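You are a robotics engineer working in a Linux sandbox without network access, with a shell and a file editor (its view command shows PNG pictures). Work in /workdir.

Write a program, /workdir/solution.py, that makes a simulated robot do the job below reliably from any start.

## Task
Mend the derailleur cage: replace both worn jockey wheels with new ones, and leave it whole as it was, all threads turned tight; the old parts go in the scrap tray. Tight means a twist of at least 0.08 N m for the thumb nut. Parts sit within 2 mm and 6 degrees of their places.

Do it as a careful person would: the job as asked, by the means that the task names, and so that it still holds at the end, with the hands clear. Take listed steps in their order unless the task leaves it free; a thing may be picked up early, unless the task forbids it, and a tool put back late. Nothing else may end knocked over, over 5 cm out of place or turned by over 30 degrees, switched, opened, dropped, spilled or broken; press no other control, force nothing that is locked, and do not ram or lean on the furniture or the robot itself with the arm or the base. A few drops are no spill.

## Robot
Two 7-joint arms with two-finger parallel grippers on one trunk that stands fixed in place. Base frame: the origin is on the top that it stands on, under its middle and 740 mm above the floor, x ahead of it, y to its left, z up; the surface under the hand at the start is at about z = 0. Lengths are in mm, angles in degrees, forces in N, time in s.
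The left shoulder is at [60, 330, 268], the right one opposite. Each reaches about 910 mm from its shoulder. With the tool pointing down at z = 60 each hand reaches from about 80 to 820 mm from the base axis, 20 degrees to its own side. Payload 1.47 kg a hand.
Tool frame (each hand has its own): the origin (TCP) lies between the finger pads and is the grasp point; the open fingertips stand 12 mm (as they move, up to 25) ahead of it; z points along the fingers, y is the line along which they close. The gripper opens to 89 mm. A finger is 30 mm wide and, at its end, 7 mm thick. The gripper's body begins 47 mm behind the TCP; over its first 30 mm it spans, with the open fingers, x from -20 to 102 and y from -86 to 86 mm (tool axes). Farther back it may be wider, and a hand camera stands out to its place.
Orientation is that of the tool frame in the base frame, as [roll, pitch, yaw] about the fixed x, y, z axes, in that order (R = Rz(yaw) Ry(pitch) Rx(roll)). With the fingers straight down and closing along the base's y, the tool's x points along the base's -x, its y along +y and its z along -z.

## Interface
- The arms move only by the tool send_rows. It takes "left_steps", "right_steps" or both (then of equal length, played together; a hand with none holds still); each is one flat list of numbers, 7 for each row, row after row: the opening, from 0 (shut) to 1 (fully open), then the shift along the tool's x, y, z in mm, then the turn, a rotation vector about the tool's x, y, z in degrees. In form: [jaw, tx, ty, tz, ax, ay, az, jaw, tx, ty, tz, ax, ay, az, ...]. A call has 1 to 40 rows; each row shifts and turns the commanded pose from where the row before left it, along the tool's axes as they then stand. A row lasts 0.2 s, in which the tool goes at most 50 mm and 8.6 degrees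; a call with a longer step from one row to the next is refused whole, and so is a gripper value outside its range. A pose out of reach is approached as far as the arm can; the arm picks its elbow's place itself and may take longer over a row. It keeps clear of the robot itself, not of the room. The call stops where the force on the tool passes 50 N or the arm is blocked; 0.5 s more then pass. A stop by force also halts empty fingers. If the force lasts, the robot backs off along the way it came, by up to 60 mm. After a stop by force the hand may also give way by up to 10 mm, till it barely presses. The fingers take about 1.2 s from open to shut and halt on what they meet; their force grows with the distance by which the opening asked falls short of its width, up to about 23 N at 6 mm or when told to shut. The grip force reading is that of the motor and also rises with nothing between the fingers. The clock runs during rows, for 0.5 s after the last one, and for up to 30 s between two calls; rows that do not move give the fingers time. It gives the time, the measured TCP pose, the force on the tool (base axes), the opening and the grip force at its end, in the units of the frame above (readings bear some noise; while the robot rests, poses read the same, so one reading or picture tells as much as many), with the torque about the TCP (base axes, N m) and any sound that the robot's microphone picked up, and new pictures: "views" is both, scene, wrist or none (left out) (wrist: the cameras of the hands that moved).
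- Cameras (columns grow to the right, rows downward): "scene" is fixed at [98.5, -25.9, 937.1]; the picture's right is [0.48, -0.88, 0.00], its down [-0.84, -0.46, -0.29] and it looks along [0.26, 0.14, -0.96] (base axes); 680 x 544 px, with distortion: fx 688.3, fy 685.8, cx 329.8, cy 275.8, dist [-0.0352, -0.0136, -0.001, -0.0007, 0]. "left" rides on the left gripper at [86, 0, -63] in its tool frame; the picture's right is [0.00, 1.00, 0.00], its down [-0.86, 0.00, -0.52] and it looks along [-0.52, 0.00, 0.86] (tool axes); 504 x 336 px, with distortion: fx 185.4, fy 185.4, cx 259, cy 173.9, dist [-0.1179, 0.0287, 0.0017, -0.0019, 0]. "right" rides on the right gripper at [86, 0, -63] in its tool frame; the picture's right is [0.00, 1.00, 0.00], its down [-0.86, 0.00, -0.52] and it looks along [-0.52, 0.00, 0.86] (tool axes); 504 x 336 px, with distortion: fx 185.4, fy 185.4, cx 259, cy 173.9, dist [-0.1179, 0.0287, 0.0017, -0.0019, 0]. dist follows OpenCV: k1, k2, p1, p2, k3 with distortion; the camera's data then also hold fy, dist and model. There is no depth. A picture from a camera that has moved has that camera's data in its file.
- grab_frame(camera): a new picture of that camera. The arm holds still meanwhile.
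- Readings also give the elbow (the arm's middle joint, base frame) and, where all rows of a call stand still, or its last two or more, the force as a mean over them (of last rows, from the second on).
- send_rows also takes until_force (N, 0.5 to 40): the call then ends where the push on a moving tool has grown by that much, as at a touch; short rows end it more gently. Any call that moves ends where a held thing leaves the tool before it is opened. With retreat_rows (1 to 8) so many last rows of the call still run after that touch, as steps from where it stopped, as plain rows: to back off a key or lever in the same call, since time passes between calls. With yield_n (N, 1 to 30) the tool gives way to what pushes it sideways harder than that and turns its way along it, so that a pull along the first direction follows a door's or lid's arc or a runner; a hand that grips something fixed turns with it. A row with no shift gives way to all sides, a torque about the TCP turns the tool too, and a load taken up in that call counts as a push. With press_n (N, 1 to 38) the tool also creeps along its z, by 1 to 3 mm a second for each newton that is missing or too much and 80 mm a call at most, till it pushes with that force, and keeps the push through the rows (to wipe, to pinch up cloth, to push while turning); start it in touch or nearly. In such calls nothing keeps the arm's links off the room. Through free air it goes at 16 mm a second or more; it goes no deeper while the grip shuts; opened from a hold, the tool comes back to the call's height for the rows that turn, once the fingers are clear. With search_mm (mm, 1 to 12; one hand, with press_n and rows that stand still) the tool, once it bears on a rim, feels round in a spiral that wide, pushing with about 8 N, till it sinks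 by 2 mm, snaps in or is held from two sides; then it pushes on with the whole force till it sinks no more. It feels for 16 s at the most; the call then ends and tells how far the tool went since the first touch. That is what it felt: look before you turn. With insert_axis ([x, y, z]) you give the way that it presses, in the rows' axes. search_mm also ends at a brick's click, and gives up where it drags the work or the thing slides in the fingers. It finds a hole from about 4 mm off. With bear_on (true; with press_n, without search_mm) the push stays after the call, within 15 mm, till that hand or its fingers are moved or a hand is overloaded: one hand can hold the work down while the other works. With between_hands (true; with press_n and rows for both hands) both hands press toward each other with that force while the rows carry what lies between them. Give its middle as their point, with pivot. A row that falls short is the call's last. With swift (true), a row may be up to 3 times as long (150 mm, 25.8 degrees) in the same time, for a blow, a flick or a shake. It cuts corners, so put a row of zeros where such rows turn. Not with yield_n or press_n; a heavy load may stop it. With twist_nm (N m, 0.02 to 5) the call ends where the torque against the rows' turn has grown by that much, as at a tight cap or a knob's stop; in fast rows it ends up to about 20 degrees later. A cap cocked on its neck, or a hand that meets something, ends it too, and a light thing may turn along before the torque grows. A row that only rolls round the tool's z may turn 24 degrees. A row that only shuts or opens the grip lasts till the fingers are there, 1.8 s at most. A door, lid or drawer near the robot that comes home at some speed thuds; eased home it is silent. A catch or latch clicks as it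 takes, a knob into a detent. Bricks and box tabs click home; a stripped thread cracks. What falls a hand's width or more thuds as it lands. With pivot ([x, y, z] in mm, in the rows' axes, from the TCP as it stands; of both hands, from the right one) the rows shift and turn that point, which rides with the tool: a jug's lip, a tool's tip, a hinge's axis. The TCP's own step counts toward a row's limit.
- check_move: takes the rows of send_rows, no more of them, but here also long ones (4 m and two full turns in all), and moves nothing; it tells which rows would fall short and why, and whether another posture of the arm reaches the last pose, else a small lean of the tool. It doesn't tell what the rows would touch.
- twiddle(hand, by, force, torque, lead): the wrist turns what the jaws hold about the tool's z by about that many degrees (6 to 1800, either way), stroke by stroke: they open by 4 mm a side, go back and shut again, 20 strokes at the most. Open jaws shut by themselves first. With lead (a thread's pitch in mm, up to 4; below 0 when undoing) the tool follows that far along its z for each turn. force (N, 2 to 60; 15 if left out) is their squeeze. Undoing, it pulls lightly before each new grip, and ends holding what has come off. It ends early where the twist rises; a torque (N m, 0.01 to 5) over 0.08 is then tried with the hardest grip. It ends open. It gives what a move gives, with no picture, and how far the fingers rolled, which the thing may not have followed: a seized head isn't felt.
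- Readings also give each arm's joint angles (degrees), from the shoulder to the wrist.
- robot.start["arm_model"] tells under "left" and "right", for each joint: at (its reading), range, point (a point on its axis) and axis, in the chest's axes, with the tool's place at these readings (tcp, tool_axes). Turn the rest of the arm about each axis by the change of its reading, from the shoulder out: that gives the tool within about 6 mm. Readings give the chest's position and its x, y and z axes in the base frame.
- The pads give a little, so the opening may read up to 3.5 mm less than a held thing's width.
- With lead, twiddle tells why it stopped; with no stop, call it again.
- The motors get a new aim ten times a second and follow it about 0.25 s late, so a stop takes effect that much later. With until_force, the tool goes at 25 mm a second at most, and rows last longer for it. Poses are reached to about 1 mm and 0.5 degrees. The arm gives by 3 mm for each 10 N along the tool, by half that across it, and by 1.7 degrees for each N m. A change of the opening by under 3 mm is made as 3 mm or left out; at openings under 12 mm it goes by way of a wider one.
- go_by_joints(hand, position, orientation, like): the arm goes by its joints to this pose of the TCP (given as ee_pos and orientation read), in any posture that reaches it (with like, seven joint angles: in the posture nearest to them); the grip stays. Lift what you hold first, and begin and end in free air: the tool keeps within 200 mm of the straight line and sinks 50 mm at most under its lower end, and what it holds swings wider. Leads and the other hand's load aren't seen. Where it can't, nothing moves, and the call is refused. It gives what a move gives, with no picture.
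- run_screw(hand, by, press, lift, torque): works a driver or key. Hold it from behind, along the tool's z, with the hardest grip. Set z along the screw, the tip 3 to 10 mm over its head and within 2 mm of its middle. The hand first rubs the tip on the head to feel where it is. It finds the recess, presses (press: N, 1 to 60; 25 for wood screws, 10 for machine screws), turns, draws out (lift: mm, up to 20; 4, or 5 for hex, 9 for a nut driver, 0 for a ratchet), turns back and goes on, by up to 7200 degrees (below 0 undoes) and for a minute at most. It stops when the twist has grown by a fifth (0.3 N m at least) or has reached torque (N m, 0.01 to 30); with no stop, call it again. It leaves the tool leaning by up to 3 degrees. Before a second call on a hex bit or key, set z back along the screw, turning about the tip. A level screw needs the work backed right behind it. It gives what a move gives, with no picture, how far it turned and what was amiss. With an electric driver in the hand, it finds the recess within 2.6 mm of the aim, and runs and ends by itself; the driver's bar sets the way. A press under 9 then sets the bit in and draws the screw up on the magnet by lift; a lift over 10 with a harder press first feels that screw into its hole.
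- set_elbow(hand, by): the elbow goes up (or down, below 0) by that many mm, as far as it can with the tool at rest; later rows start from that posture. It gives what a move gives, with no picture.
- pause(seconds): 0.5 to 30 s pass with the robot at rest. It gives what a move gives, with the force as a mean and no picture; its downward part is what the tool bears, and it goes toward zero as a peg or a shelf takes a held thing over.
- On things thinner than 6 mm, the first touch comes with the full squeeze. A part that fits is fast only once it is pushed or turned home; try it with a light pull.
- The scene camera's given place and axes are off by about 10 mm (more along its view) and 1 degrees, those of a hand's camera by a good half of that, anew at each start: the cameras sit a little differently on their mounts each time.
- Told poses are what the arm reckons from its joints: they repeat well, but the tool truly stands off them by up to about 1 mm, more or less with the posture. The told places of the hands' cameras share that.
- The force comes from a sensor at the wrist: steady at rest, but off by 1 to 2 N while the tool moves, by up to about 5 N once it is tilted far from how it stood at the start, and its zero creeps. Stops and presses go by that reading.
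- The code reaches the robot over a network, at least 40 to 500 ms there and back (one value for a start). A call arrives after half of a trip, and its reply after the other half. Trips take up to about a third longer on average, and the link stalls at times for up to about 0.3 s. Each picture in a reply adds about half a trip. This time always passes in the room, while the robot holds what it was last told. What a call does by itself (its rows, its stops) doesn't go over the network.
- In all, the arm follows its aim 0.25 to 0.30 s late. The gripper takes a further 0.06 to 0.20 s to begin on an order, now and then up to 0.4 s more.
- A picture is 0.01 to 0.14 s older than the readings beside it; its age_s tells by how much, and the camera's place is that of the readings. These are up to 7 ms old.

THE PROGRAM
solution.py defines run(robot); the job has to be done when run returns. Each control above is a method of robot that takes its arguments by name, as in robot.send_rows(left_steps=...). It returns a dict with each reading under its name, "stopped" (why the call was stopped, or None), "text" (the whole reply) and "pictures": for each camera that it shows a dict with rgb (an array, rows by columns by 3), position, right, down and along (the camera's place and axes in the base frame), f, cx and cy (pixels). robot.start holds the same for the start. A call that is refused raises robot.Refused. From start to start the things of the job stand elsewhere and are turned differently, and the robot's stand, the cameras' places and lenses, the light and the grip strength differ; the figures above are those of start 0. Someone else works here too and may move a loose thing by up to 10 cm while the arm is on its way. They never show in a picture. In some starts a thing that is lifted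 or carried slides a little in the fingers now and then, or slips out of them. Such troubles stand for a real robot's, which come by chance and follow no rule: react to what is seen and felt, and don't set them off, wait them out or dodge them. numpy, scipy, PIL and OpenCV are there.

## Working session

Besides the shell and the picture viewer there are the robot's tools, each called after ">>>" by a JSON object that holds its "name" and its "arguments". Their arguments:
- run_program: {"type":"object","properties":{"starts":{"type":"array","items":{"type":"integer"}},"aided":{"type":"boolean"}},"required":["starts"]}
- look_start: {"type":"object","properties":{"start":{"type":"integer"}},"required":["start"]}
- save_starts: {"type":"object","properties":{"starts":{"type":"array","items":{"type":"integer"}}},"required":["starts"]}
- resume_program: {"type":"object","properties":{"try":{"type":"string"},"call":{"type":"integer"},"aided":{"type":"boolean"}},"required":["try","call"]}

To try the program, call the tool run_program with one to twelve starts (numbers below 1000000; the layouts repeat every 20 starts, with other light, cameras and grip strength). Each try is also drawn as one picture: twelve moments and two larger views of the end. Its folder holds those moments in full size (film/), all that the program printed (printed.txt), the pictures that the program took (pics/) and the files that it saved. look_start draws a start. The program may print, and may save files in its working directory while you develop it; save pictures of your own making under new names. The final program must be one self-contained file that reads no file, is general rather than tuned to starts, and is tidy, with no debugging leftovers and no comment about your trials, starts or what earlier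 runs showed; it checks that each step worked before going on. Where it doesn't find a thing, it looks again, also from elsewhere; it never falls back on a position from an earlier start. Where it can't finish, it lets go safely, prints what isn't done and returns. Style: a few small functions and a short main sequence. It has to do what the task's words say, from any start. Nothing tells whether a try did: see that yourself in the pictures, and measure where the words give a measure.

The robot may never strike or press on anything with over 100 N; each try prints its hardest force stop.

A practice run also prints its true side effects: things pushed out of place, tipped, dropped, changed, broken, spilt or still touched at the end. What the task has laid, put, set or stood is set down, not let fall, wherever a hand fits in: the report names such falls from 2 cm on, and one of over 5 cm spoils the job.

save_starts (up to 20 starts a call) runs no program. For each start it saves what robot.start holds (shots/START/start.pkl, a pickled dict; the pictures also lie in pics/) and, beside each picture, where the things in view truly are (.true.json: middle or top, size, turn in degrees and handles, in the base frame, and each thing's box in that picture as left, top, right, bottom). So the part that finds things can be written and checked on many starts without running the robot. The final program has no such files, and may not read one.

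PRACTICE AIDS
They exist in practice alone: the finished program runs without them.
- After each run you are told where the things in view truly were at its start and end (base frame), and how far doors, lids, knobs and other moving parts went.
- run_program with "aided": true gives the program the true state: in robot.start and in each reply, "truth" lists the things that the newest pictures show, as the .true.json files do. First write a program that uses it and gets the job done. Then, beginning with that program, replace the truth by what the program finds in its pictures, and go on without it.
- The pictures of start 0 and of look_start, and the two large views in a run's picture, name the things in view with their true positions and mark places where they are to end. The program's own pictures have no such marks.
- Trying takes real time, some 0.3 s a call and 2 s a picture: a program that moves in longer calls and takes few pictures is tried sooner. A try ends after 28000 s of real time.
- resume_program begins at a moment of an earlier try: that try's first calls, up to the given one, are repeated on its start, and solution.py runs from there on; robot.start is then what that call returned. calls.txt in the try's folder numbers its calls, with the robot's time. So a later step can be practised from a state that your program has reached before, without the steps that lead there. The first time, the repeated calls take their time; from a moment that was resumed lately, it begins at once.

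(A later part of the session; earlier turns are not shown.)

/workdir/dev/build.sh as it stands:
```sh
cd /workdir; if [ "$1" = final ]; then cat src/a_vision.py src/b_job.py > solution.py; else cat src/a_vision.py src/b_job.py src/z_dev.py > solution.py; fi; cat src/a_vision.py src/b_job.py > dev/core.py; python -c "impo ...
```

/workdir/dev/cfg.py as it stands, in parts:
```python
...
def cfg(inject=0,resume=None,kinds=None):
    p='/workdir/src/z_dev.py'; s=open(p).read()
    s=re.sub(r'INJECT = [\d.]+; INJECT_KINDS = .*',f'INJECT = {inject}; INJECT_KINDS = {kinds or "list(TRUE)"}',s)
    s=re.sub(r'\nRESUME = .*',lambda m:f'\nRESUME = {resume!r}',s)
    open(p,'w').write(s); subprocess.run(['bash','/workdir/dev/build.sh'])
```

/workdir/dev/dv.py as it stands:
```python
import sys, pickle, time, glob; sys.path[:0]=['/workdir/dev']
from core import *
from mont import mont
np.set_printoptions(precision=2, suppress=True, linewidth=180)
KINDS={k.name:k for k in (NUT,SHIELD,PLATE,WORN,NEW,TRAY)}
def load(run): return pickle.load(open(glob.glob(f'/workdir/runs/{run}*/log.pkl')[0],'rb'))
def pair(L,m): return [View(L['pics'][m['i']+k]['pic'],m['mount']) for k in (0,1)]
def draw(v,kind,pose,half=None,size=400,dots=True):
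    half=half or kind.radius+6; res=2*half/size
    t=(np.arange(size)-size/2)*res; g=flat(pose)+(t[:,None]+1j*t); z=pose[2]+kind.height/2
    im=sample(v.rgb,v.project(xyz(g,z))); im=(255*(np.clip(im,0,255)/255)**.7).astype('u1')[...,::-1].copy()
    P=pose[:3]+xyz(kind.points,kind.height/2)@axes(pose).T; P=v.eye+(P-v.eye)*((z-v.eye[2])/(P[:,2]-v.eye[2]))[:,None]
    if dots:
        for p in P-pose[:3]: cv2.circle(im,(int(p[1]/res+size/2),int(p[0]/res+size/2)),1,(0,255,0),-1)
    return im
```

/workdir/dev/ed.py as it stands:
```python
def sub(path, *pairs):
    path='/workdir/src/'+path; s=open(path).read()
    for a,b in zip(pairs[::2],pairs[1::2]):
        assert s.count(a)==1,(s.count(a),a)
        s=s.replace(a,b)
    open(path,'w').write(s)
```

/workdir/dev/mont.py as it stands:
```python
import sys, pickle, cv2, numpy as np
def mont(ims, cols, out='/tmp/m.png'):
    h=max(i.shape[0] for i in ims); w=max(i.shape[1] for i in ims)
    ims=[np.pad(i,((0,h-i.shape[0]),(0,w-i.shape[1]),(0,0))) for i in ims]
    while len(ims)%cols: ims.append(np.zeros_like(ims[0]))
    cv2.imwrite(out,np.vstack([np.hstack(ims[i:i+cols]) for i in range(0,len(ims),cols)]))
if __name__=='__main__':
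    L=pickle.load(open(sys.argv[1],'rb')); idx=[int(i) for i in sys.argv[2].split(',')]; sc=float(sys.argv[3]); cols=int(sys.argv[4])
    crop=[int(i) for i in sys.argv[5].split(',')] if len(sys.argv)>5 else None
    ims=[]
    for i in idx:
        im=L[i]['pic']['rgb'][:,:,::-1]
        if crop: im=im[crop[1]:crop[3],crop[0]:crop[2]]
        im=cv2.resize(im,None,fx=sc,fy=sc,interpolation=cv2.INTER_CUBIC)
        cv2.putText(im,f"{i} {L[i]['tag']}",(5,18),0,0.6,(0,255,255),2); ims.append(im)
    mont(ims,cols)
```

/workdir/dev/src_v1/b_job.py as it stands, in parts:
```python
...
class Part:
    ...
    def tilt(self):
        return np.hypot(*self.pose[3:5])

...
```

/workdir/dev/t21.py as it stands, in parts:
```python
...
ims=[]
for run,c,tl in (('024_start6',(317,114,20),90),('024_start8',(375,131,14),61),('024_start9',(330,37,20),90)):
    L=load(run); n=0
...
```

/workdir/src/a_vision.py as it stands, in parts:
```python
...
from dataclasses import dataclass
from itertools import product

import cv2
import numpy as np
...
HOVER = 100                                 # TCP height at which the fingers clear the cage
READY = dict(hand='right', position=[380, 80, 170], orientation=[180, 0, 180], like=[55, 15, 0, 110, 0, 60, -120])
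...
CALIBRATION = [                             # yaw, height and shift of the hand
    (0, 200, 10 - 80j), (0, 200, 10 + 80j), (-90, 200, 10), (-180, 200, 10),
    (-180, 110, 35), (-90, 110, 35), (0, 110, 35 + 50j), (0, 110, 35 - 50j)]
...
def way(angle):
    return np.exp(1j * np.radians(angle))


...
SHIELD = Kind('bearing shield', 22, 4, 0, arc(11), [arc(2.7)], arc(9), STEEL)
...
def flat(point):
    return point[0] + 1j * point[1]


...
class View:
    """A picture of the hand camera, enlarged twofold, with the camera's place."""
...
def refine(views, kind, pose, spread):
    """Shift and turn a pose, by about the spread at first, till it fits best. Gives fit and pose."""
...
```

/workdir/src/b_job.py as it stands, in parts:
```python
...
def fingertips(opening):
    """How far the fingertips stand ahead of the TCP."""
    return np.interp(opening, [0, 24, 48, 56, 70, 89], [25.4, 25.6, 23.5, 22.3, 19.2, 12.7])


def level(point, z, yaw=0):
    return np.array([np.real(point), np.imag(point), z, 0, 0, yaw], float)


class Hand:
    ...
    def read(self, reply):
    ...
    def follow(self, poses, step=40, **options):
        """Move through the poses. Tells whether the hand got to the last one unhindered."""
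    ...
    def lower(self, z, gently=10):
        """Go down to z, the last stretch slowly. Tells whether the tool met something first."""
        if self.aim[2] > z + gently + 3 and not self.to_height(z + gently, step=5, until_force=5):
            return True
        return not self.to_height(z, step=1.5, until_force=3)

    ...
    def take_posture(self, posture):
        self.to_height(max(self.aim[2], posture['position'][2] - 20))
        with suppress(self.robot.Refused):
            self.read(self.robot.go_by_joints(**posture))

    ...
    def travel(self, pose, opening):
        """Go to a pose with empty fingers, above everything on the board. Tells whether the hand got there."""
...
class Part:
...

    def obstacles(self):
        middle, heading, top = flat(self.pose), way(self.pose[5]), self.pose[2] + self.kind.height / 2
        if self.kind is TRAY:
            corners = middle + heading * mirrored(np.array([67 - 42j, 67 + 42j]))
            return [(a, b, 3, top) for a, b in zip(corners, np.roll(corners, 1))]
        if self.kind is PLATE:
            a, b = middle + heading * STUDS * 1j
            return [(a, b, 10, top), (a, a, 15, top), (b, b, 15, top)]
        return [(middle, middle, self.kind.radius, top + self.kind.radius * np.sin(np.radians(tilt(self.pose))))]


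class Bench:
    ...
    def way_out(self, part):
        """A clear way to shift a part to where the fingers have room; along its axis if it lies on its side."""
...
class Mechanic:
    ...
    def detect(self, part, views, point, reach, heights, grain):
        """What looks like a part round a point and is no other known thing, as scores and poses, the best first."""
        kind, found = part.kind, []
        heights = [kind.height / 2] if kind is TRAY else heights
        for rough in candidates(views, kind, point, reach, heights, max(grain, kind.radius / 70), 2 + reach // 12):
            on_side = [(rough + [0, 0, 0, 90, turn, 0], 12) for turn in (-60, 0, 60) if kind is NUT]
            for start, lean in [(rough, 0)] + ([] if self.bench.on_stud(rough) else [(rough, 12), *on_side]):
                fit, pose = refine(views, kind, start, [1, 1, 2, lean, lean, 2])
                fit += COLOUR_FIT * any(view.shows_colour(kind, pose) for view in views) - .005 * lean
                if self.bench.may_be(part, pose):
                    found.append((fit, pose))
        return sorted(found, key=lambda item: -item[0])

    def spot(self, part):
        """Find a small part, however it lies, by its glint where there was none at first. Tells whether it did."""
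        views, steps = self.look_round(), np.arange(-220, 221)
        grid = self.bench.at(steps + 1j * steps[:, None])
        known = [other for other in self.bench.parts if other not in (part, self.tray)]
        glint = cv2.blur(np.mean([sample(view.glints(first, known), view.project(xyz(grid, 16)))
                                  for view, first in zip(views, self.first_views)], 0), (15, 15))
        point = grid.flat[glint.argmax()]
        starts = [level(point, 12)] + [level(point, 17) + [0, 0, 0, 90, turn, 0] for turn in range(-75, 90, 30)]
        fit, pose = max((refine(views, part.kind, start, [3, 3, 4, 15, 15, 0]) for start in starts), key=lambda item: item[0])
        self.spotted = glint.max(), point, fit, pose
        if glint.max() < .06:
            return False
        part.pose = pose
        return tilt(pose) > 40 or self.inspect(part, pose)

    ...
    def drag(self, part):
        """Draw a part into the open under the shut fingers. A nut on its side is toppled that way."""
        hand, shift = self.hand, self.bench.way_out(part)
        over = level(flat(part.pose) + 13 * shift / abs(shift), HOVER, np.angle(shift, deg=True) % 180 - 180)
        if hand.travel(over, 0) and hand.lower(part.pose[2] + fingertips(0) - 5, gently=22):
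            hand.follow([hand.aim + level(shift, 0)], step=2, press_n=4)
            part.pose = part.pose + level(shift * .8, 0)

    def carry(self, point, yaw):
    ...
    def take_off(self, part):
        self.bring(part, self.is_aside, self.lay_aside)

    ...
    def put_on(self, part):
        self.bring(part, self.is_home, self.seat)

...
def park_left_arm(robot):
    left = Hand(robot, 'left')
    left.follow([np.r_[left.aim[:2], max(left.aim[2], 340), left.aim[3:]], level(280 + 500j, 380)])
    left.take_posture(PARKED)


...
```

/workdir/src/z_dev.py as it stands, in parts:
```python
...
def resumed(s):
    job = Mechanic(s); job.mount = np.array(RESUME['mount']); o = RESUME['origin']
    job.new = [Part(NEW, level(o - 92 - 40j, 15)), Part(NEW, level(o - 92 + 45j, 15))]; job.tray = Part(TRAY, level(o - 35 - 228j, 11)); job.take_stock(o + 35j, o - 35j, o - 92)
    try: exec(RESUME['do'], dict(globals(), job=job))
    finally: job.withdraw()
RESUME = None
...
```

```bash
cd /workdir; for s in 6 8 9; do grep -E "^mount" runs/024_start$s/moves.txt | cut -c1-70; grep -B1 LOST runs/024_start$s/moves.txt | tail -2 | cut -c1-90; tail -1 runs/024_start$s/calls.txt; done
cd dev; python - <<'E'
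import ed
ed.sub('b_job.py',
"""        point = grid.flat[glint.argmax()]
        starts = [level(point, 12)] + [level(point, 17) + [0, 0, 0, 90, turn, 0] for turn in range(-75, 90, 30)]
        fit, pose = max((refine(views, part.kind, start, [3, 3, 4, 15, 15, 0]) for start in starts), key=lambda item: item[0])
        self.spotted = glint.max(), point, fit, pose
        if glint.max() < .06:
            return False
""","""        middle = level(grid.flat[glint.argmax()], 15)
        starts = [middle] + [middle + [0, 0, 0, 90, turn, 0] for turn in range(-75, 90, 30)]
        fit, pose = max((refine(views, part.kind, start, [3, 3, 4, 15, 15, 0]) for start in starts), key=itemgetter(0))
        self.spotted = glint.max(), flat(middle), fit, pose
        if glint.max() < .12 or fit < .3:
            return False
""",
"return sorted(found, key=lambda item: -item[0])","return sorted(found, key=itemgetter(0), reverse=True)")
ed.sub('a_vision.py',"from itertools import product\n","from itertools import product\nfrom operator import itemgetter\n")
ed.sub('z_dev.py',"    try: exec(RESUME['do']","""    if 'log' in RESUME:
        P = [p['pic'] for p in pickle.load(open(f"/workdir/runs/{RESUME['log']}/log.pkl", 'rb'))['pics'][1:9]]
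        job.first_views = [View(p, job.mount) for p in P]; job.round = []
        for p, (yaw, _, _) in zip(P, CALIBRATION):
            d, a = np.array(p['down']), np.array(p['along']); job.round.append(np.r_[np.array(p['position']) - 86 * (-.857 * d - .516 * a) + 63 * (-.516 * d + .857 * a), 0, 0, yaw])
    try: exec(RESUME['do']""")
open('res.py','w').write('''import pickle,re
from cfg import cfg
def res(log,do):
    L=pickle.load(open(f'/workdir/runs/{log}/log.pkl','rb')); o=complex(re.search(r'origin \\((.*?)\\)',open(f'/workdir/runs/{log}/moves.txt').read()).group(1))
    cfg(0,dict(mount=[round(float(x),3) for x in L['meas'][0]['mount']],origin=o,log=log,do=do))
''')
from res import res
res('024_start9',"job.nuts[0].pose=level(377-9j,9); job.nuts[1].pose=level(273+202j,9); job.plate.pose=level(441.5+21j,13.5,90); job.shields[0].pose=level(326+17j,49); job.take_off(job.shields[0])")
E
```

```text
mount [ 0.1 -1.7  5.5  0.3  0.1  0.1] origin (329.7+109.2j) yaw -90.1 
    298 send  [329.9 145.4  97.1] yaw -89.9 F [-0.2 -0.4 -0.2] w 0.0 J3 4.0 t 940.5 
  LOST injected at [-0. 35. 97.] w 0.0
498 1351.7 s send_rows
mount [ 0.9 -3.1  1.2 -0.8 -0.1  0.3] origin (331.5+110.1j) yaw -89.9 
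    152 send  [361.2 110.2  97.7] yaw -63.7 F [ 0.3 -0.2 -0.4] w 0.0 J3 -10.1 t 626.7 
  LOST injected at [31. -0. 98.] w 0.0
230 750.6 s send_rows
mount [-2.9 -2.2 -9.3 -0.1 -0.3  0.4] origin (329.3+109.8j) yaw -89.7 
    105 send  [325.9  17.5  83.1] yaw -89.7 F [ 0.4 -0.5 -0.2] w 0.0 J3 -4.0 t 533.5 
  LOST injected at [ -4. -93.  83.] w 0.0
214 725.8 s send_rows
```

>>> {"name": "resume_program", "arguments": {"try": "024_start9", "call": 105, "aided": true}}

```text
start 9: the program ran to its end; ended at 594 s after 37 calls; force stops 0; side effects: none; picture: runs/031_start9/film.png
truly, at the start (base frame, mm): new jockey wheel middle [238.0, 155.0, 15.0], turned -90.0 degrees; new jockey wheel middle [238.0, 70.0, 15.0], turned -90.0 degrees; cage plate middle [330.0, 110.0, 52.0], turned -90.0 degrees; thumb nut middle [330.0, 145.0, 59.0], turned -90.0 degrees; thumb nut middle [330.0, 75.0, 59.0], turned -90.0 degrees; worn jockey wheel middle [330.0, 145.0, 44.0], turned -90.0 degrees; worn jockey wheel middle [330.0, 75.0, 44.0], turned -90.0 degrees; scrap tray top [295.0, -118.0, 3.0], turned -90.0 degrees; scrap tray middle [295.0, -118.0, 11.0], turned -90.0 degrees; leaflet middle [634.0, 175.0, 133.0], turned -90.0 degrees; side lens middle [310.0, -235.0, 15.0], turned -90.0 degrees; leaflet middle [398.0, 700.0, 133.0], turned -90.0 degrees; lamp lens middle [405.0, -275.0, 15.0], turned -90.0 degrees; side lens middle [310.0, -285.0, 15.0], turned -90.0 degrees; seventeen-tooth cog middle [235.0, 612.0, 21.0], turned -90.0 degrees; circuit board middle [222.0, -282.0, 18.0], turned -90.0 degrees
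truly, at the end (base frame, mm): bearing shield middle [330.0, 145.0, 49.0], turned -90.0 degrees; new jockey wheel middle [238.0, 155.0, 15.0], turned -90.0 degrees; bearing shield middle [329.0, 24.0, 10.0], turned -90.0 degrees; new jockey wheel middle [238.0, 70.0, 15.0], turned -90.0 degrees; cage plate middle [441.0, 21.0, 14.0], turned -90.0 degrees; thumb nut middle [272.0, 202.0, 9.0], turned -130.0 degrees; thumb nut middle [406.0, -7.0, 9.0], turned -122.0 degrees; worn jockey wheel middle [330.0, 145.0, 44.0], turned -90.0 degrees; worn jockey wheel middle [330.0, 75.0, 44.0], turned -90.0 degrees; scrap tray top [295.0, -118.0, 3.0], turned -90.0 degrees; scrap tray middle [295.0, -118.0, 11.0], turned -90.0 degrees; leaflet middle [634.0, 175.0, 133.0], turned -90.0 degrees; side lens middle [310.0, -235.0, 15.0], turned -90.0 degrees; leaflet middle [398.0, 700.0, 133.0], turned -90.0 degrees; sixteen-tooth cog middle [168.0, 510.0, 21.0], turned -90.0 degrees; lamp lens middle [405.0, -275.0, 15.0], turned -90.0 degrees
27   SPOT bearing shield True 0.16 (333+32j) 0.36 [329.4  36.   19.5] tilt 88 true ([330.0, 37.0, 20.0], 0.0, 90)
27   DRAG bearing shield [329.4  36.   19.5  88.3   0.5   0. ] -20j
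36   measure bearing shield guess [329.5  20.   19.5] -> 1.00 [328.5  24.1   7.6   0.    0.    1.8] true ([329.0, 24.0, 10.0], -90.0, 21)
clock 594 cpu 7 calls 37
```

```bash
cd /workdir/dev; python - <<'E'
from res import res
res('024_start8',"job.nuts[0].pose=level(377-9j,9); job.nuts[1].pose=level(273+204j,9); job.plate.pose=level(442+21j,13.5,90); job.shields[0].pose=level(326.5-3j,6); job.shields[1].pose=level(362+110j,49); job.take_off(job.shields[1])")
E
```

```text
(no output)
```

>>> {"name": "resume_program", "arguments": {"try": "024_start8", "call": 152, "aided": true}}

```text
start 8: the program ran to its end; ended at 854 s after 138 calls; force stops 0; side effects: none; picture: runs/032_start8/film.png
truly, at the start (base frame, mm): new jockey wheel middle [238.0, 155.0, 15.0], turned -90.0 degrees; new jockey wheel middle [238.0, 69.0, 15.0], turned -95.0 degrees; cage plate middle [330.0, 110.0, 52.0], turned -90.0 degrees; thumb nut middle [330.0, 145.0, 59.0], turned -90.0 degrees; thumb nut middle [330.0, 75.0, 59.0], turned -90.0 degrees; worn jockey wheel middle [330.0, 145.0, 44.0], turned -90.0 degrees; worn jockey wheel middle [330.0, 75.0, 44.0], turned -90.0 degrees; scrap tray top [295.0, -118.0, 3.0], turned -90.0 degrees; scrap tray middle [295.0, -118.0, 11.0], turned -90.0 degrees; leaflet middle [615.0, 44.0, 133.0], turned -90.0 degrees; leaflet middle [399.0, 700.0, 133.0], turned -90.0 degrees; side lens middle [310.0, -235.0, 15.0], turned -90.0 degrees; lamp lens middle [405.0, -275.0, 15.0], turned -90.0 degrees; side lens middle [310.0, -285.0, 15.0], turned -90.0 degrees; circuit board middle [222.0, -282.0, 18.0], turned -90.0 degrees
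truly, at the end (base frame, mm): bearing shield middle [406.0, 91.0, 6.0], turned 96.0 degrees; new jockey wheel middle [238.0, 155.0, 15.0], turned -90.0 degrees; bearing shield middle [325.0, -3.0, 6.0], turned -90.0 degrees; new jockey wheel middle [238.0, 69.0, 15.0], turned -95.0 degrees; cage plate middle [441.0, 21.0, 14.0], turned -90.0 degrees; thumb nut middle [272.0, 204.0, 9.0], turned -112.0 degrees; thumb nut middle [376.0, -9.0, 9.0], turned -120.0 degrees; worn jockey wheel middle [330.0, 145.0, 44.0], turned -90.0 degrees; worn jockey wheel middle [330.0, 75.0, 44.0], turned -87.0 degrees; scrap tray top [295.0, -118.0, 3.0], turned -90.0 degrees; leaflet middle [615.0, 44.0, 133.0], turned -90.0 degrees; scrap tray middle [295.0, -118.0, 11.0], turned -90.0 degrees; leaflet middle [399.0, 700.0, 133.0], turned -90.0 degrees; side lens middle [310.0, -235.0, 15.0], turned -90.0 degrees
26   SPOT bearing shield True 0.30 (382+132j) 0.50 [376.7 131.4  13.9] tilt 62 true ([375.0, 131.0, 14.0], 117.0, 61)
26   DRAG bearing shield [376.7 131.4  13.9  55.4 -33.6   0. ] (-11-14j)
57   SPOT bearing shield True 0.31 (380+132j) 0.51 [376.1 131.3  13.7] tilt 57 true ([375.0, 131.0, 14.0], 110.0, 55)
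59   pick bearing shield False hang 0.0 w 31.5
86   SPOT bearing shield True 0.32 (380+132j) 0.52 [376.2 131.1  13.9] tilt 56 true ([375.0, 131.0, 14.0], 110.0, 55)
86   DRAG bearing shield [376.2 131.1  13.9  47.8 -33.    0. ] (25-43j)
121   SPOT bearing shield True 0.41 (372+124j) 0.60 [372.5 125.3   5.9] tilt 2 true ([371.0, 125.0, 6.0], 96.0, 0)
123   pick bearing shield False hang 0.0 w 30.5
128   DRAG bearing shield [372.7 125.1   5.3  -0.    0.   -4.7] (35-35j)
clock 854 cpu 25 calls 138
```

```bash
cd /workdir/dev; python - <<'E'
from res import res
res('026_start202',"job.nuts[0].pose=level(373+40j,9); job.nuts[1].pose=level(276+248j,59); job.hand.take_posture(READY); park_left_arm(s); job.take_off(job.nuts[1])")
E
```

```text
(no output)
```

>>> {"name": "resume_program", "arguments": {"try": "025_start202", "call": 62, "aided": true}}

```text
start 202: the program ran to its end; ended at 487 s after 3 calls; force stops 0; side effects: none; picture: runs/033_start202/film.png
truly, at the start (base frame, mm): new jockey wheel middle [238.0, 205.0, 15.0], turned -90.0 degrees; new jockey wheel middle [238.0, 120.0, 15.0], turned -90.0 degrees; cage plate middle [330.0, 160.0, 52.0], turned -90.0 degrees; thumb nut middle [330.0, 195.0, 59.0], turned -90.0 degrees; thumb nut middle [330.0, 125.0, 59.0], turned -90.0 degrees; worn jockey wheel middle [330.0, 195.0, 44.0], turned -90.0 degrees; worn jockey wheel middle [330.0, 125.0, 44.0], turned -90.0 degrees; scrap tray top [295.0, -68.0, 3.0], turned -90.0 degrees; leaflet middle [625.0, 140.0, 133.0], turned -92.0 degrees; scrap tray middle [295.0, -68.0, 11.0], turned -90.0 degrees; leaflet middle [399.0, 750.0, 133.0], turned -90.0 degrees; lamp lens middle [405.0, -225.0, 15.0], turned -90.0 degrees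; side lens middle [310.0, -185.0, 15.0], turned -90.0 degrees; seventeen-tooth cog middle [235.0, 662.0, 21.0], turned -90.0 degrees; side lens middle [310.0, -235.0, 15.0], turned -90.0 degrees; lockring middle [242.0, 750.0, 14.0], turned -90.0 degrees
truly, at the end (base frame, mm): new jockey wheel middle [238.0, 205.0, 15.0], turned -87.0 degrees; new jockey wheel middle [238.0, 120.0, 15.0], turned -90.0 degrees; cage plate middle [330.0, 160.0, 52.0], turned -90.0 degrees; thumb nut middle [257.0, 235.0, 13.0], turned 145.0 degrees; thumb nut middle [375.0, 39.0, 9.0], turned 160.0 degrees; worn jockey wheel middle [330.0, 195.0, 44.0], turned -90.0 degrees; worn jockey wheel middle [330.0, 125.0, 44.0], turned -90.0 degrees; scrap tray top [295.0, -68.0, 3.0], turned -90.0 degrees; scrap tray middle [295.0, -68.0, 11.0], turned -90.0 degrees; leaflet middle [625.0, 140.0, 133.0], turned -92.0 degrees; side lens middle [310.0, -185.0, 15.0], turned -90.0 degrees; lamp lens middle [405.0, -225.0, 15.0], turned -90.0 degrees; side lens middle [310.0, -235.0, 15.0], turned -90.0 degrees; sixteen-tooth cog middle [168.0, 560.0, 21.0], turned -90.0 degrees; seventeen-tooth cog middle [235.0, 662.0, 21.0], turned -90.0 degrees; circuit board middle [222.0, -232.0, 18.0], turned -90.0 degrees
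Traceback (most recent call last):
  File "solution.py", line 867, in run
    try: (resumed if RESUME else _run)(s)
         ~~~~~~~~~~~~~~~~~~~~~~~~~~~~~^^^
  File "solution.py", line 860, in resumed
    try: exec(RESUME['do'], dict(globals(), job=job))
         ~~~~^^^^^^^^^^^^^^^^^^^^^^^^^^^^^^^^^^^^^^^^
  File "<string>", line 1, in <module>
NameError: name 's' is not defined
clock 487 cpu 1 calls 3
```

```bash
cd /workdir; grep -A5 DRAG runs/030_start7/moves.txt | tail -27 | cut -c1-125; grep measure runs/030_start7/moves.txt | tail -3 | cut -c1-150; cd dev; python - <<'E'
from res import res
res('026_start202',"job.nuts[0].pose=level(373+40j,9); job.nuts[1].pose=level(276+248j,59); job.hand.take_posture(READY); park_left_arm(job.robot); job.take_off(job.nuts[1])")
from dv import *
L=load('030_start7'); M=[m for m in L['meas'] if m['kind']=='bearing shield'][-7:]
ims=[]
for m in (M[0],M[-1]):
    for v in pair(L,m): ims.append(draw(v,SHIELD,level(328+72j,8),45,300,False))
cv2.imwrite('/workdir/dev/m.png',np.hstack(ims))
E
```

```text
  DRAG bearing shield [328.1  97.6  10.3   0.    0.   -3.7] (-0-50j)
    314 send  [327.7  85.   99.4] yaw -90.0 F [ 0.4 -0.1  0. ] w 0.0 J3 -1.5 t 1026.2 
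    315 send {'until_force': 5} [327.4  85.   53.2] yaw -90.0 F [ 0.4 -0.2  0.2] w 0.0 J3 -3.9 t 1029.1 
    316 send {'until_force': 3} [328.2  85.5  37.5] yaw -90.0 F [ 0.1 -0.4  0.4] w 0.0 J3 -3.6 t 1032.7 ["stopped in row 13 (
    317 send  [328.   38.9  28.6] yaw -89.9 F [-0.5  2.7  4.6] w 0.0 J3 -3.8 t 1038.9 
    318 send  [327.5  35.4  96.7] yaw -89.9 F [ 0.2 -0.4  0. ] w 0.0 J3 -3.8 t 1040.2 
--
  DRAG bearing shield [328.6  72.8   7.3  -0.    0.   -3. ] (-0-35j)
    331 send  [328.5  60.4  99.6] yaw -90.0 F [ 0.2 -0.3  0.1] w 0.0 J3 -4.9 t 1065.8 
    332 send {'until_force': 5} [328.3  60.4  49.1] yaw -89.9 F [0.1 0.  0.2] w 0.0 J3 -7.1 t 1068.9 
    333 send {'until_force': 3} [328.8  61.   36.7] yaw -89.8 F [ 0.  -0.5  0.8] w 0.0 J3 -6.7 t 1072.0 ["stopped in row 11 (
    334 send  [328.9  27.7  28.5] yaw -89.7 F [-0.7  2.4  4.2] w 0.0 J3 -6.9 t 1076.6 
    335 send  [328.2  25.9  97.4] yaw -89.8 F [ 0.6 -0.1  0.2] w 0.0 J3 -7.2 t 1078.0 
--
  DRAG bearing shield [328.6  71.8   7.4   0.    0.   -2.9] (-18-30j)
    374 send  [321.6  60.9  99.9] yaw -120.1 F [0.3 0.  0. ] w 0.0 J3 -8.9 t 1158.0 
    375 send {'until_force': 5} [321.9  61.8  49.6] yaw -120.0 F [ 0.3 -0.1  0.2] w 0.0 J3 -7.7 t 1161.1 
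    376 send {'until_force': 3} [321.8  61.7  37.4] yaw -120.0 F [ 0.1 -0.3  0.4] w 0.0 J3 -7.3 t 1164.2 ["stopped in row 11 
    377 send  [305.7  32.8  28.6] yaw -119.9 F [1.3 1.8 3.6] w 0.0 J3 -7.2 t 1168.8 
    378 send  [304.3  31.8  97.9] yaw -120.0 F [ 0.1 -0.3  0.1] w 0.0 J3 -7.4 t 1170.3 
--
  DRAG bearing shield [329.6  68.6   6.9   0.    0.   -4. ] (-10-17j)
    392 send  [323.2  57.5  99.9] yaw -120.1 F [0.2 0.2 0. ] w 0.0 J3 -13.3 t 1204.7 
    393 send {'until_force': 5} [323.1  58.   49.9] yaw -119.9 F [0.3 0.4 0.1] w 0.0 J3 -11.7 t 1208.0 
    394 send {'until_force': 3} [323.   58.4  36.4] yaw -119.9 F [ 0.2 -0.5  0.6] w 0.0 J3 -11.1 t 1211.2 ["stopped in row 11
    395 send  [314.2  42.5  32.3] yaw -120.0 F [1.1 1.3 4.1] w 0.0 J3 -11.1 t 1214.4 
    396 send  [312.9  41.  197.2] yaw -119.9 F [ 0.3 -0.2  0.1] w 0.0 J3 -10.9 t 1216.3 
  measure bearing shield guess [328.5  71.8   7.6] -> 0.99 [328.6  71.8   7.4   0.    0.   -2.9] true None
  measure bearing shield guess [314.6  47.5   7.4] -> 1.03 [329.8  68.3   8.   -0.    0.    1.6] true None
  measure bearing shield guess [329.8  68.3   8. ] -> 1.01 [329.6  68.6   6.9   0.    0.   -4. ] true None
```

View /workdir/dev/m.png

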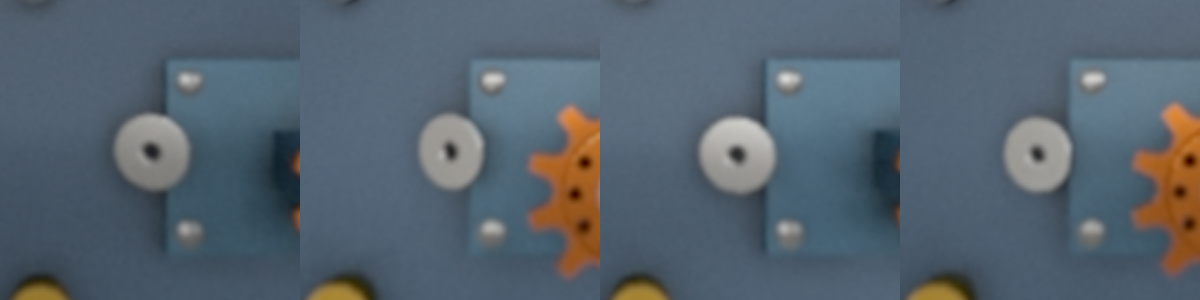

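>>> {"name": "resume_program", "arguments": {"try": "025_start202", "call": 62, "aided": true}}

```text
start 202: the program ran to its end; ended at 558 s after 41 calls; force stops 0; side effects: none; picture: runs/034_start202/film.png
truly, at the start (base frame, mm): new jockey wheel middle [238.0, 205.0, 15.0], turned -90.0 degrees; new jockey wheel middle [238.0, 120.0, 15.0], turned -90.0 degrees; cage plate middle [330.0, 160.0, 52.0], turned -90.0 degrees; thumb nut middle [330.0, 195.0, 59.0], turned -90.0 degrees; thumb nut middle [330.0, 125.0, 59.0], turned -90.0 degrees; worn jockey wheel middle [330.0, 195.0, 44.0], turned -90.0 degrees; worn jockey wheel middle [330.0, 125.0, 44.0], turned -90.0 degrees; scrap tray top [295.0, -68.0, 3.0], turned -90.0 degrees; leaflet middle [625.0, 140.0, 133.0], turned -92.0 degrees; scrap tray middle [295.0, -68.0, 11.0], turned -90.0 degrees; leaflet middle [399.0, 750.0, 133.0], turned -90.0 degrees; lamp lens middle [405.0, -225.0, 15.0], turned -90.0 degrees; side lens middle [310.0, -185.0, 15.0], turned -90.0 degrees; seventeen-tooth cog middle [235.0, 662.0, 21.0], turned -90.0 degrees; side lens middle [310.0, -235.0, 15.0], turned -90.0 degrees; lockring middle [242.0, 750.0, 14.0], turned -90.0 degrees
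truly, at the end (base frame, mm): new jockey wheel middle [238.0, 205.0, 15.0], turned -87.0 degrees; new jockey wheel middle [238.0, 120.0, 15.0], turned -90.0 degrees; cage plate middle [330.0, 160.0, 52.0], turned -90.0 degrees; thumb nut middle [260.0, 241.0, 9.0], turned -122.0 degrees; thumb nut middle [375.0, 39.0, 9.0], turned 160.0 degrees; worn jockey wheel middle [330.0, 195.0, 44.0], turned -90.0 degrees; worn jockey wheel middle [330.0, 125.0, 44.0], turned -90.0 degrees; scrap tray top [295.0, -68.0, 3.0], turned -90.0 degrees; leaflet middle [625.0, 140.0, 133.0], turned -92.0 degrees; sixteen-tooth cog middle [168.0, 560.0, 21.0], turned -90.0 degrees; fourteen-tooth cog middle [62.0, 853.0, 21.0], turned -90.0 degrees; thirteen-tooth cog middle [62.0, 647.0, 21.0], turned -90.0 degrees; scrap tray middle [295.0, -68.0, 11.0], turned -90.0 degrees; fifteen-tooth cog middle [58.0, 948.0, 21.0], turned -90.0 degrees; twelve-tooth cog middle [58.0, 552.0, 21.0], turned -90.0 degrees; nineteen-tooth cog middle [235.0, 840.0, 21.0], turned -90.0 degrees
31   SPOT thumb nut True 0.34 (256+237j) 0.49 [256.1 234.   13.8] tilt 88 true ([257.0, 235.0, 13.0], 145.0, 90)
31   DRAG thumb nut [256.1 234.   13.8  87.3 -35.    0. ] (11+16j)
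clock 558 cpu 10 calls 41
```

```bash
cd /workdir/dev; python - <<'E'
import ed
ed.sub('b_job.py',
'''        """Draw a part into the open under the shut fingers. A nut on its side is toppled that way."""
        hand, shift = self.hand, self.bench.way_out(part)
        over = level(flat(part.pose) + 13 * shift / abs(shift), HOVER, np.angle(shift, deg=True) % 180 - 180)
        if hand.travel(over, 0) and hand.lower(part.pose[2] + fingertips(0) - 5, gently=22):
            hand.follow([hand.aim + level(shift, 0)], step=2, press_n=4)
            part.pose = part.pose + level(shift * .8, 0)
''','''        """Draw a part into the open under the shut fingers. One that stands on its side is toppled that way."""
        hand, shift = self.hand, self.bench.way_out(part)
        top = part.obstacles()[0][3] + fingertips(0)
        for ahead in (3, 13):
            over = level(flat(part.pose) + ahead * shift / abs(shift), HOVER, np.angle(shift, deg=True) % 180 - 180)
            if hand.travel(over, 0) and hand.lower(top - part.kind.height - 7, gently=22) and hand.pose[2] < top + 7:
                hand.follow([hand.aim + level(shift, 0)], step=2, press_n=4)
                part.pose = part.pose + level(shift * .8, 0)
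                return
''')
E
sed -i 's/hand.lower(top - part.kind.height - 7, gently=22) and hand.pose\[2\] < top + 7:/hand.lower(middle - 5, gently=22) and hand.pose[2] < top + 7:/; s/        top = part.obstacles()\[0\]\[3\] + fingertips(0)/        middle, top = fingertips(0) + np.array([part.pose[2], part.top()])/' ../src/b_job.py
python - <<'E'
import ed
ed.sub('b_job.py',
'''    def obstacles(self):
        middle, heading, top = flat(self.pose), way(self.pose[5]), self.pose[2] + self.kind.height / 2
''','''    def top(self):
        return self.pose[2] + self.kind.height / 2 + self.kind.radius * np.sin(np.radians(tilt(self.pose)))

    def obstacles(self):
        middle, heading, top = flat(self.pose), way(self.pose[5]), self.top()
''',
"[(middle, middle, self.kind.radius, top + self.kind.radius * np.sin(np.radians(tilt(self.pose))))]","[(middle, middle, self.kind.radius, top)]")
from res import res
res('030_start7',"job.nuts[0].pose=level(375+40j,9); job.nuts[1].pose=level(272+252j,9); job.plate.pose=level(440+70j,13.5,90); job.shields[0].pose=level(329.7+125j,6); job.shields[1].pose=level(409+147j,6); job.worn[0].pose=level(265-68j,7); job.worn[1].pose=level(325-68j,7); job.new[0].pose=job.new[0].home.copy(); job.new[1].pose=job.new[1].home.copy(); job.put_on(job.shields[0])")
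E
```

```text
(no output)
```

>>> {"name": "resume_program", "arguments": {"try": "030_start7", "call": 318, "aided": true}}

```text
start 7: the program ran to its end; ended at 1224 s after 89 calls; force stops 0; side effects: none; picture: runs/035_start7/film.png
truly, at the start (base frame, mm): new jockey wheel middle [238.0, 205.0, 15.0], turned -90.0 degrees; new jockey wheel middle [238.0, 120.0, 15.0], turned -90.0 degrees; cage plate middle [330.0, 160.0, 52.0], turned -90.0 degrees; thumb nut middle [330.0, 195.0, 59.0], turned -90.0 degrees; thumb nut middle [330.0, 125.0, 59.0], turned -90.0 degrees; worn jockey wheel middle [330.0, 195.0, 44.0], turned -90.0 degrees; worn jockey wheel middle [330.0, 125.0, 44.0], turned -90.0 degrees; scrap tray top [295.0, -68.0, 3.0], turned -90.0 degrees; leaflet middle [623.0, 151.0, 133.0], turned -90.0 degrees; scrap tray middle [295.0, -68.0, 11.0], turned -90.0 degrees; sixteen-tooth cog middle [168.0, 560.0, 21.0], turned -90.0 degrees; side lens middle [310.0, -185.0, 15.0], turned -90.0 degrees; lamp lens middle [405.0, -225.0, 15.0], turned -90.0 degrees; seventeen-tooth cog middle [235.0, 662.0, 21.0], turned -90.0 degrees; leaflet middle [398.0, 750.0, 133.0], turned -90.0 degrees; side lens middle [310.0, -235.0, 15.0], turned -90.0 degrees
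truly, at the end (base frame, mm): 
6   pick bearing shield False hang 0.0 w 30.5
11   DRAG bearing shield [338.3 114.9   0.6   0.   -0.    4.3] (50+0j)
24   pick bearing shield False hang 0.0 w 30.5
29   DRAG bearing shield [339.6 112.6  -2.3  -0.    0.    4.3] (50+0j)
42   pick bearing shield False hang 0.0 w 30.8
47   DRAG bearing shield [339.6 112.6  -0.7  -0.   -0.    5.5] (50+0j)
60   pick bearing shield False hang 0.0 w 31.5
65   DRAG bearing shield [339.8 112.7  -0.5   0.    0.   -1.7] (50+0j)
78   pick bearing shield False hang 0.0 w 30.8
83   DRAG bearing shield [339.  112.7   1.6  -0.    0.    0.4] (50+0j)
Traceback (most recent call last):
  File "solution.py", line 731, in put_on
    self.bring(part, self.is_home, self.seat)
    ~~~~~~~~~~^^^^^^^^^^^^^^^^^^^^^^^^^^^^^^^
  File "solution.py", line 823, in g
    r = f(self, *a)
  File "solution.py", line 722, in bring
    raise Stuck(f'a {part.kind.name} could not be put in place')
<run_path>.Stuck: a bearing shield could not be put in place
clock 1224 cpu 12 calls 89
```

```bash
cd /workdir/dev; ls; cat build.sh cfg.py res.py; wc -l src/*
```

```text
aided1.py
build.sh
cal0.py
cal1.py
cfg.py
core.py
dv.py
ed.py
fallback_v1.py
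final_v2.py
last.py
lib0.py
lib1.py
m.png
mont.py
mv.sh
path.py
res.py
src_v1
src_v2
src_v3
sumr.py
t1.py
t10.py
t11.py
t12.py
t13.py
t14.py
t15.py
t2.py
t20.py
t21.py
t3.py
t4.py
t5.py
t6.py
t7.py
t8.py
t9.py
vis0.py
cd /workdir; if [ "$1" = final ]; then cat src/a_vision.py src/b_job.py > solution.py; else cat src/a_vision.py src/b_job.py src/z_dev.py > solution.py; fi; cat src/a_vision.py src/b_job.py > dev/core.py; python -c "import solution"
import re,sys,subprocess
def cfg(inject=0,resume=None,kinds=None):
    p='/workdir/src/z_dev.py'; s=open(p).read()
    s=re.sub(r'INJECT = [\d.]+; INJECT_KINDS = .*',f'INJECT = {inject}; INJECT_KINDS = {kinds or "list(TRUE)"}',s)
    s=re.sub(r'\nRESUME = .*',lambda m:f'\nRESUME = {resume!r}',s)
    open(p,'w').write(s); subprocess.run(['bash','/workdir/dev/build.sh'])
import pickle,re
from cfg import cfg
def res(log,do):
    L=pickle.load(open(f'/workdir/runs/{log}/log.pkl','rb')); o=complex(re.search(r'origin \((.*?)\)',open(f'/workdir/runs/{log}/moves.txt').read()).group(1))
    cfg(0,dict(mount=[round(float(x),3) for x in L['meas'][0]['mount']],origin=o,log=log,do=do))wc: 'src/*': No such file or directory
```

```bash
cd /workdir/dev; cat src/a_vision.py
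```

```text
cat: src/a_vision.py: No such file or directory
```

```bash
cd /workdir/dev; sed -n 1,420p src/b_job.py
```

```text
sed: can't read src/b_job.py: No such file or directory
```

```bash
cd /workdir/dev; sed -n '421,$p' src/b_job.py
```

```text
sed: can't read src/b_job.py: No such file or directory
```

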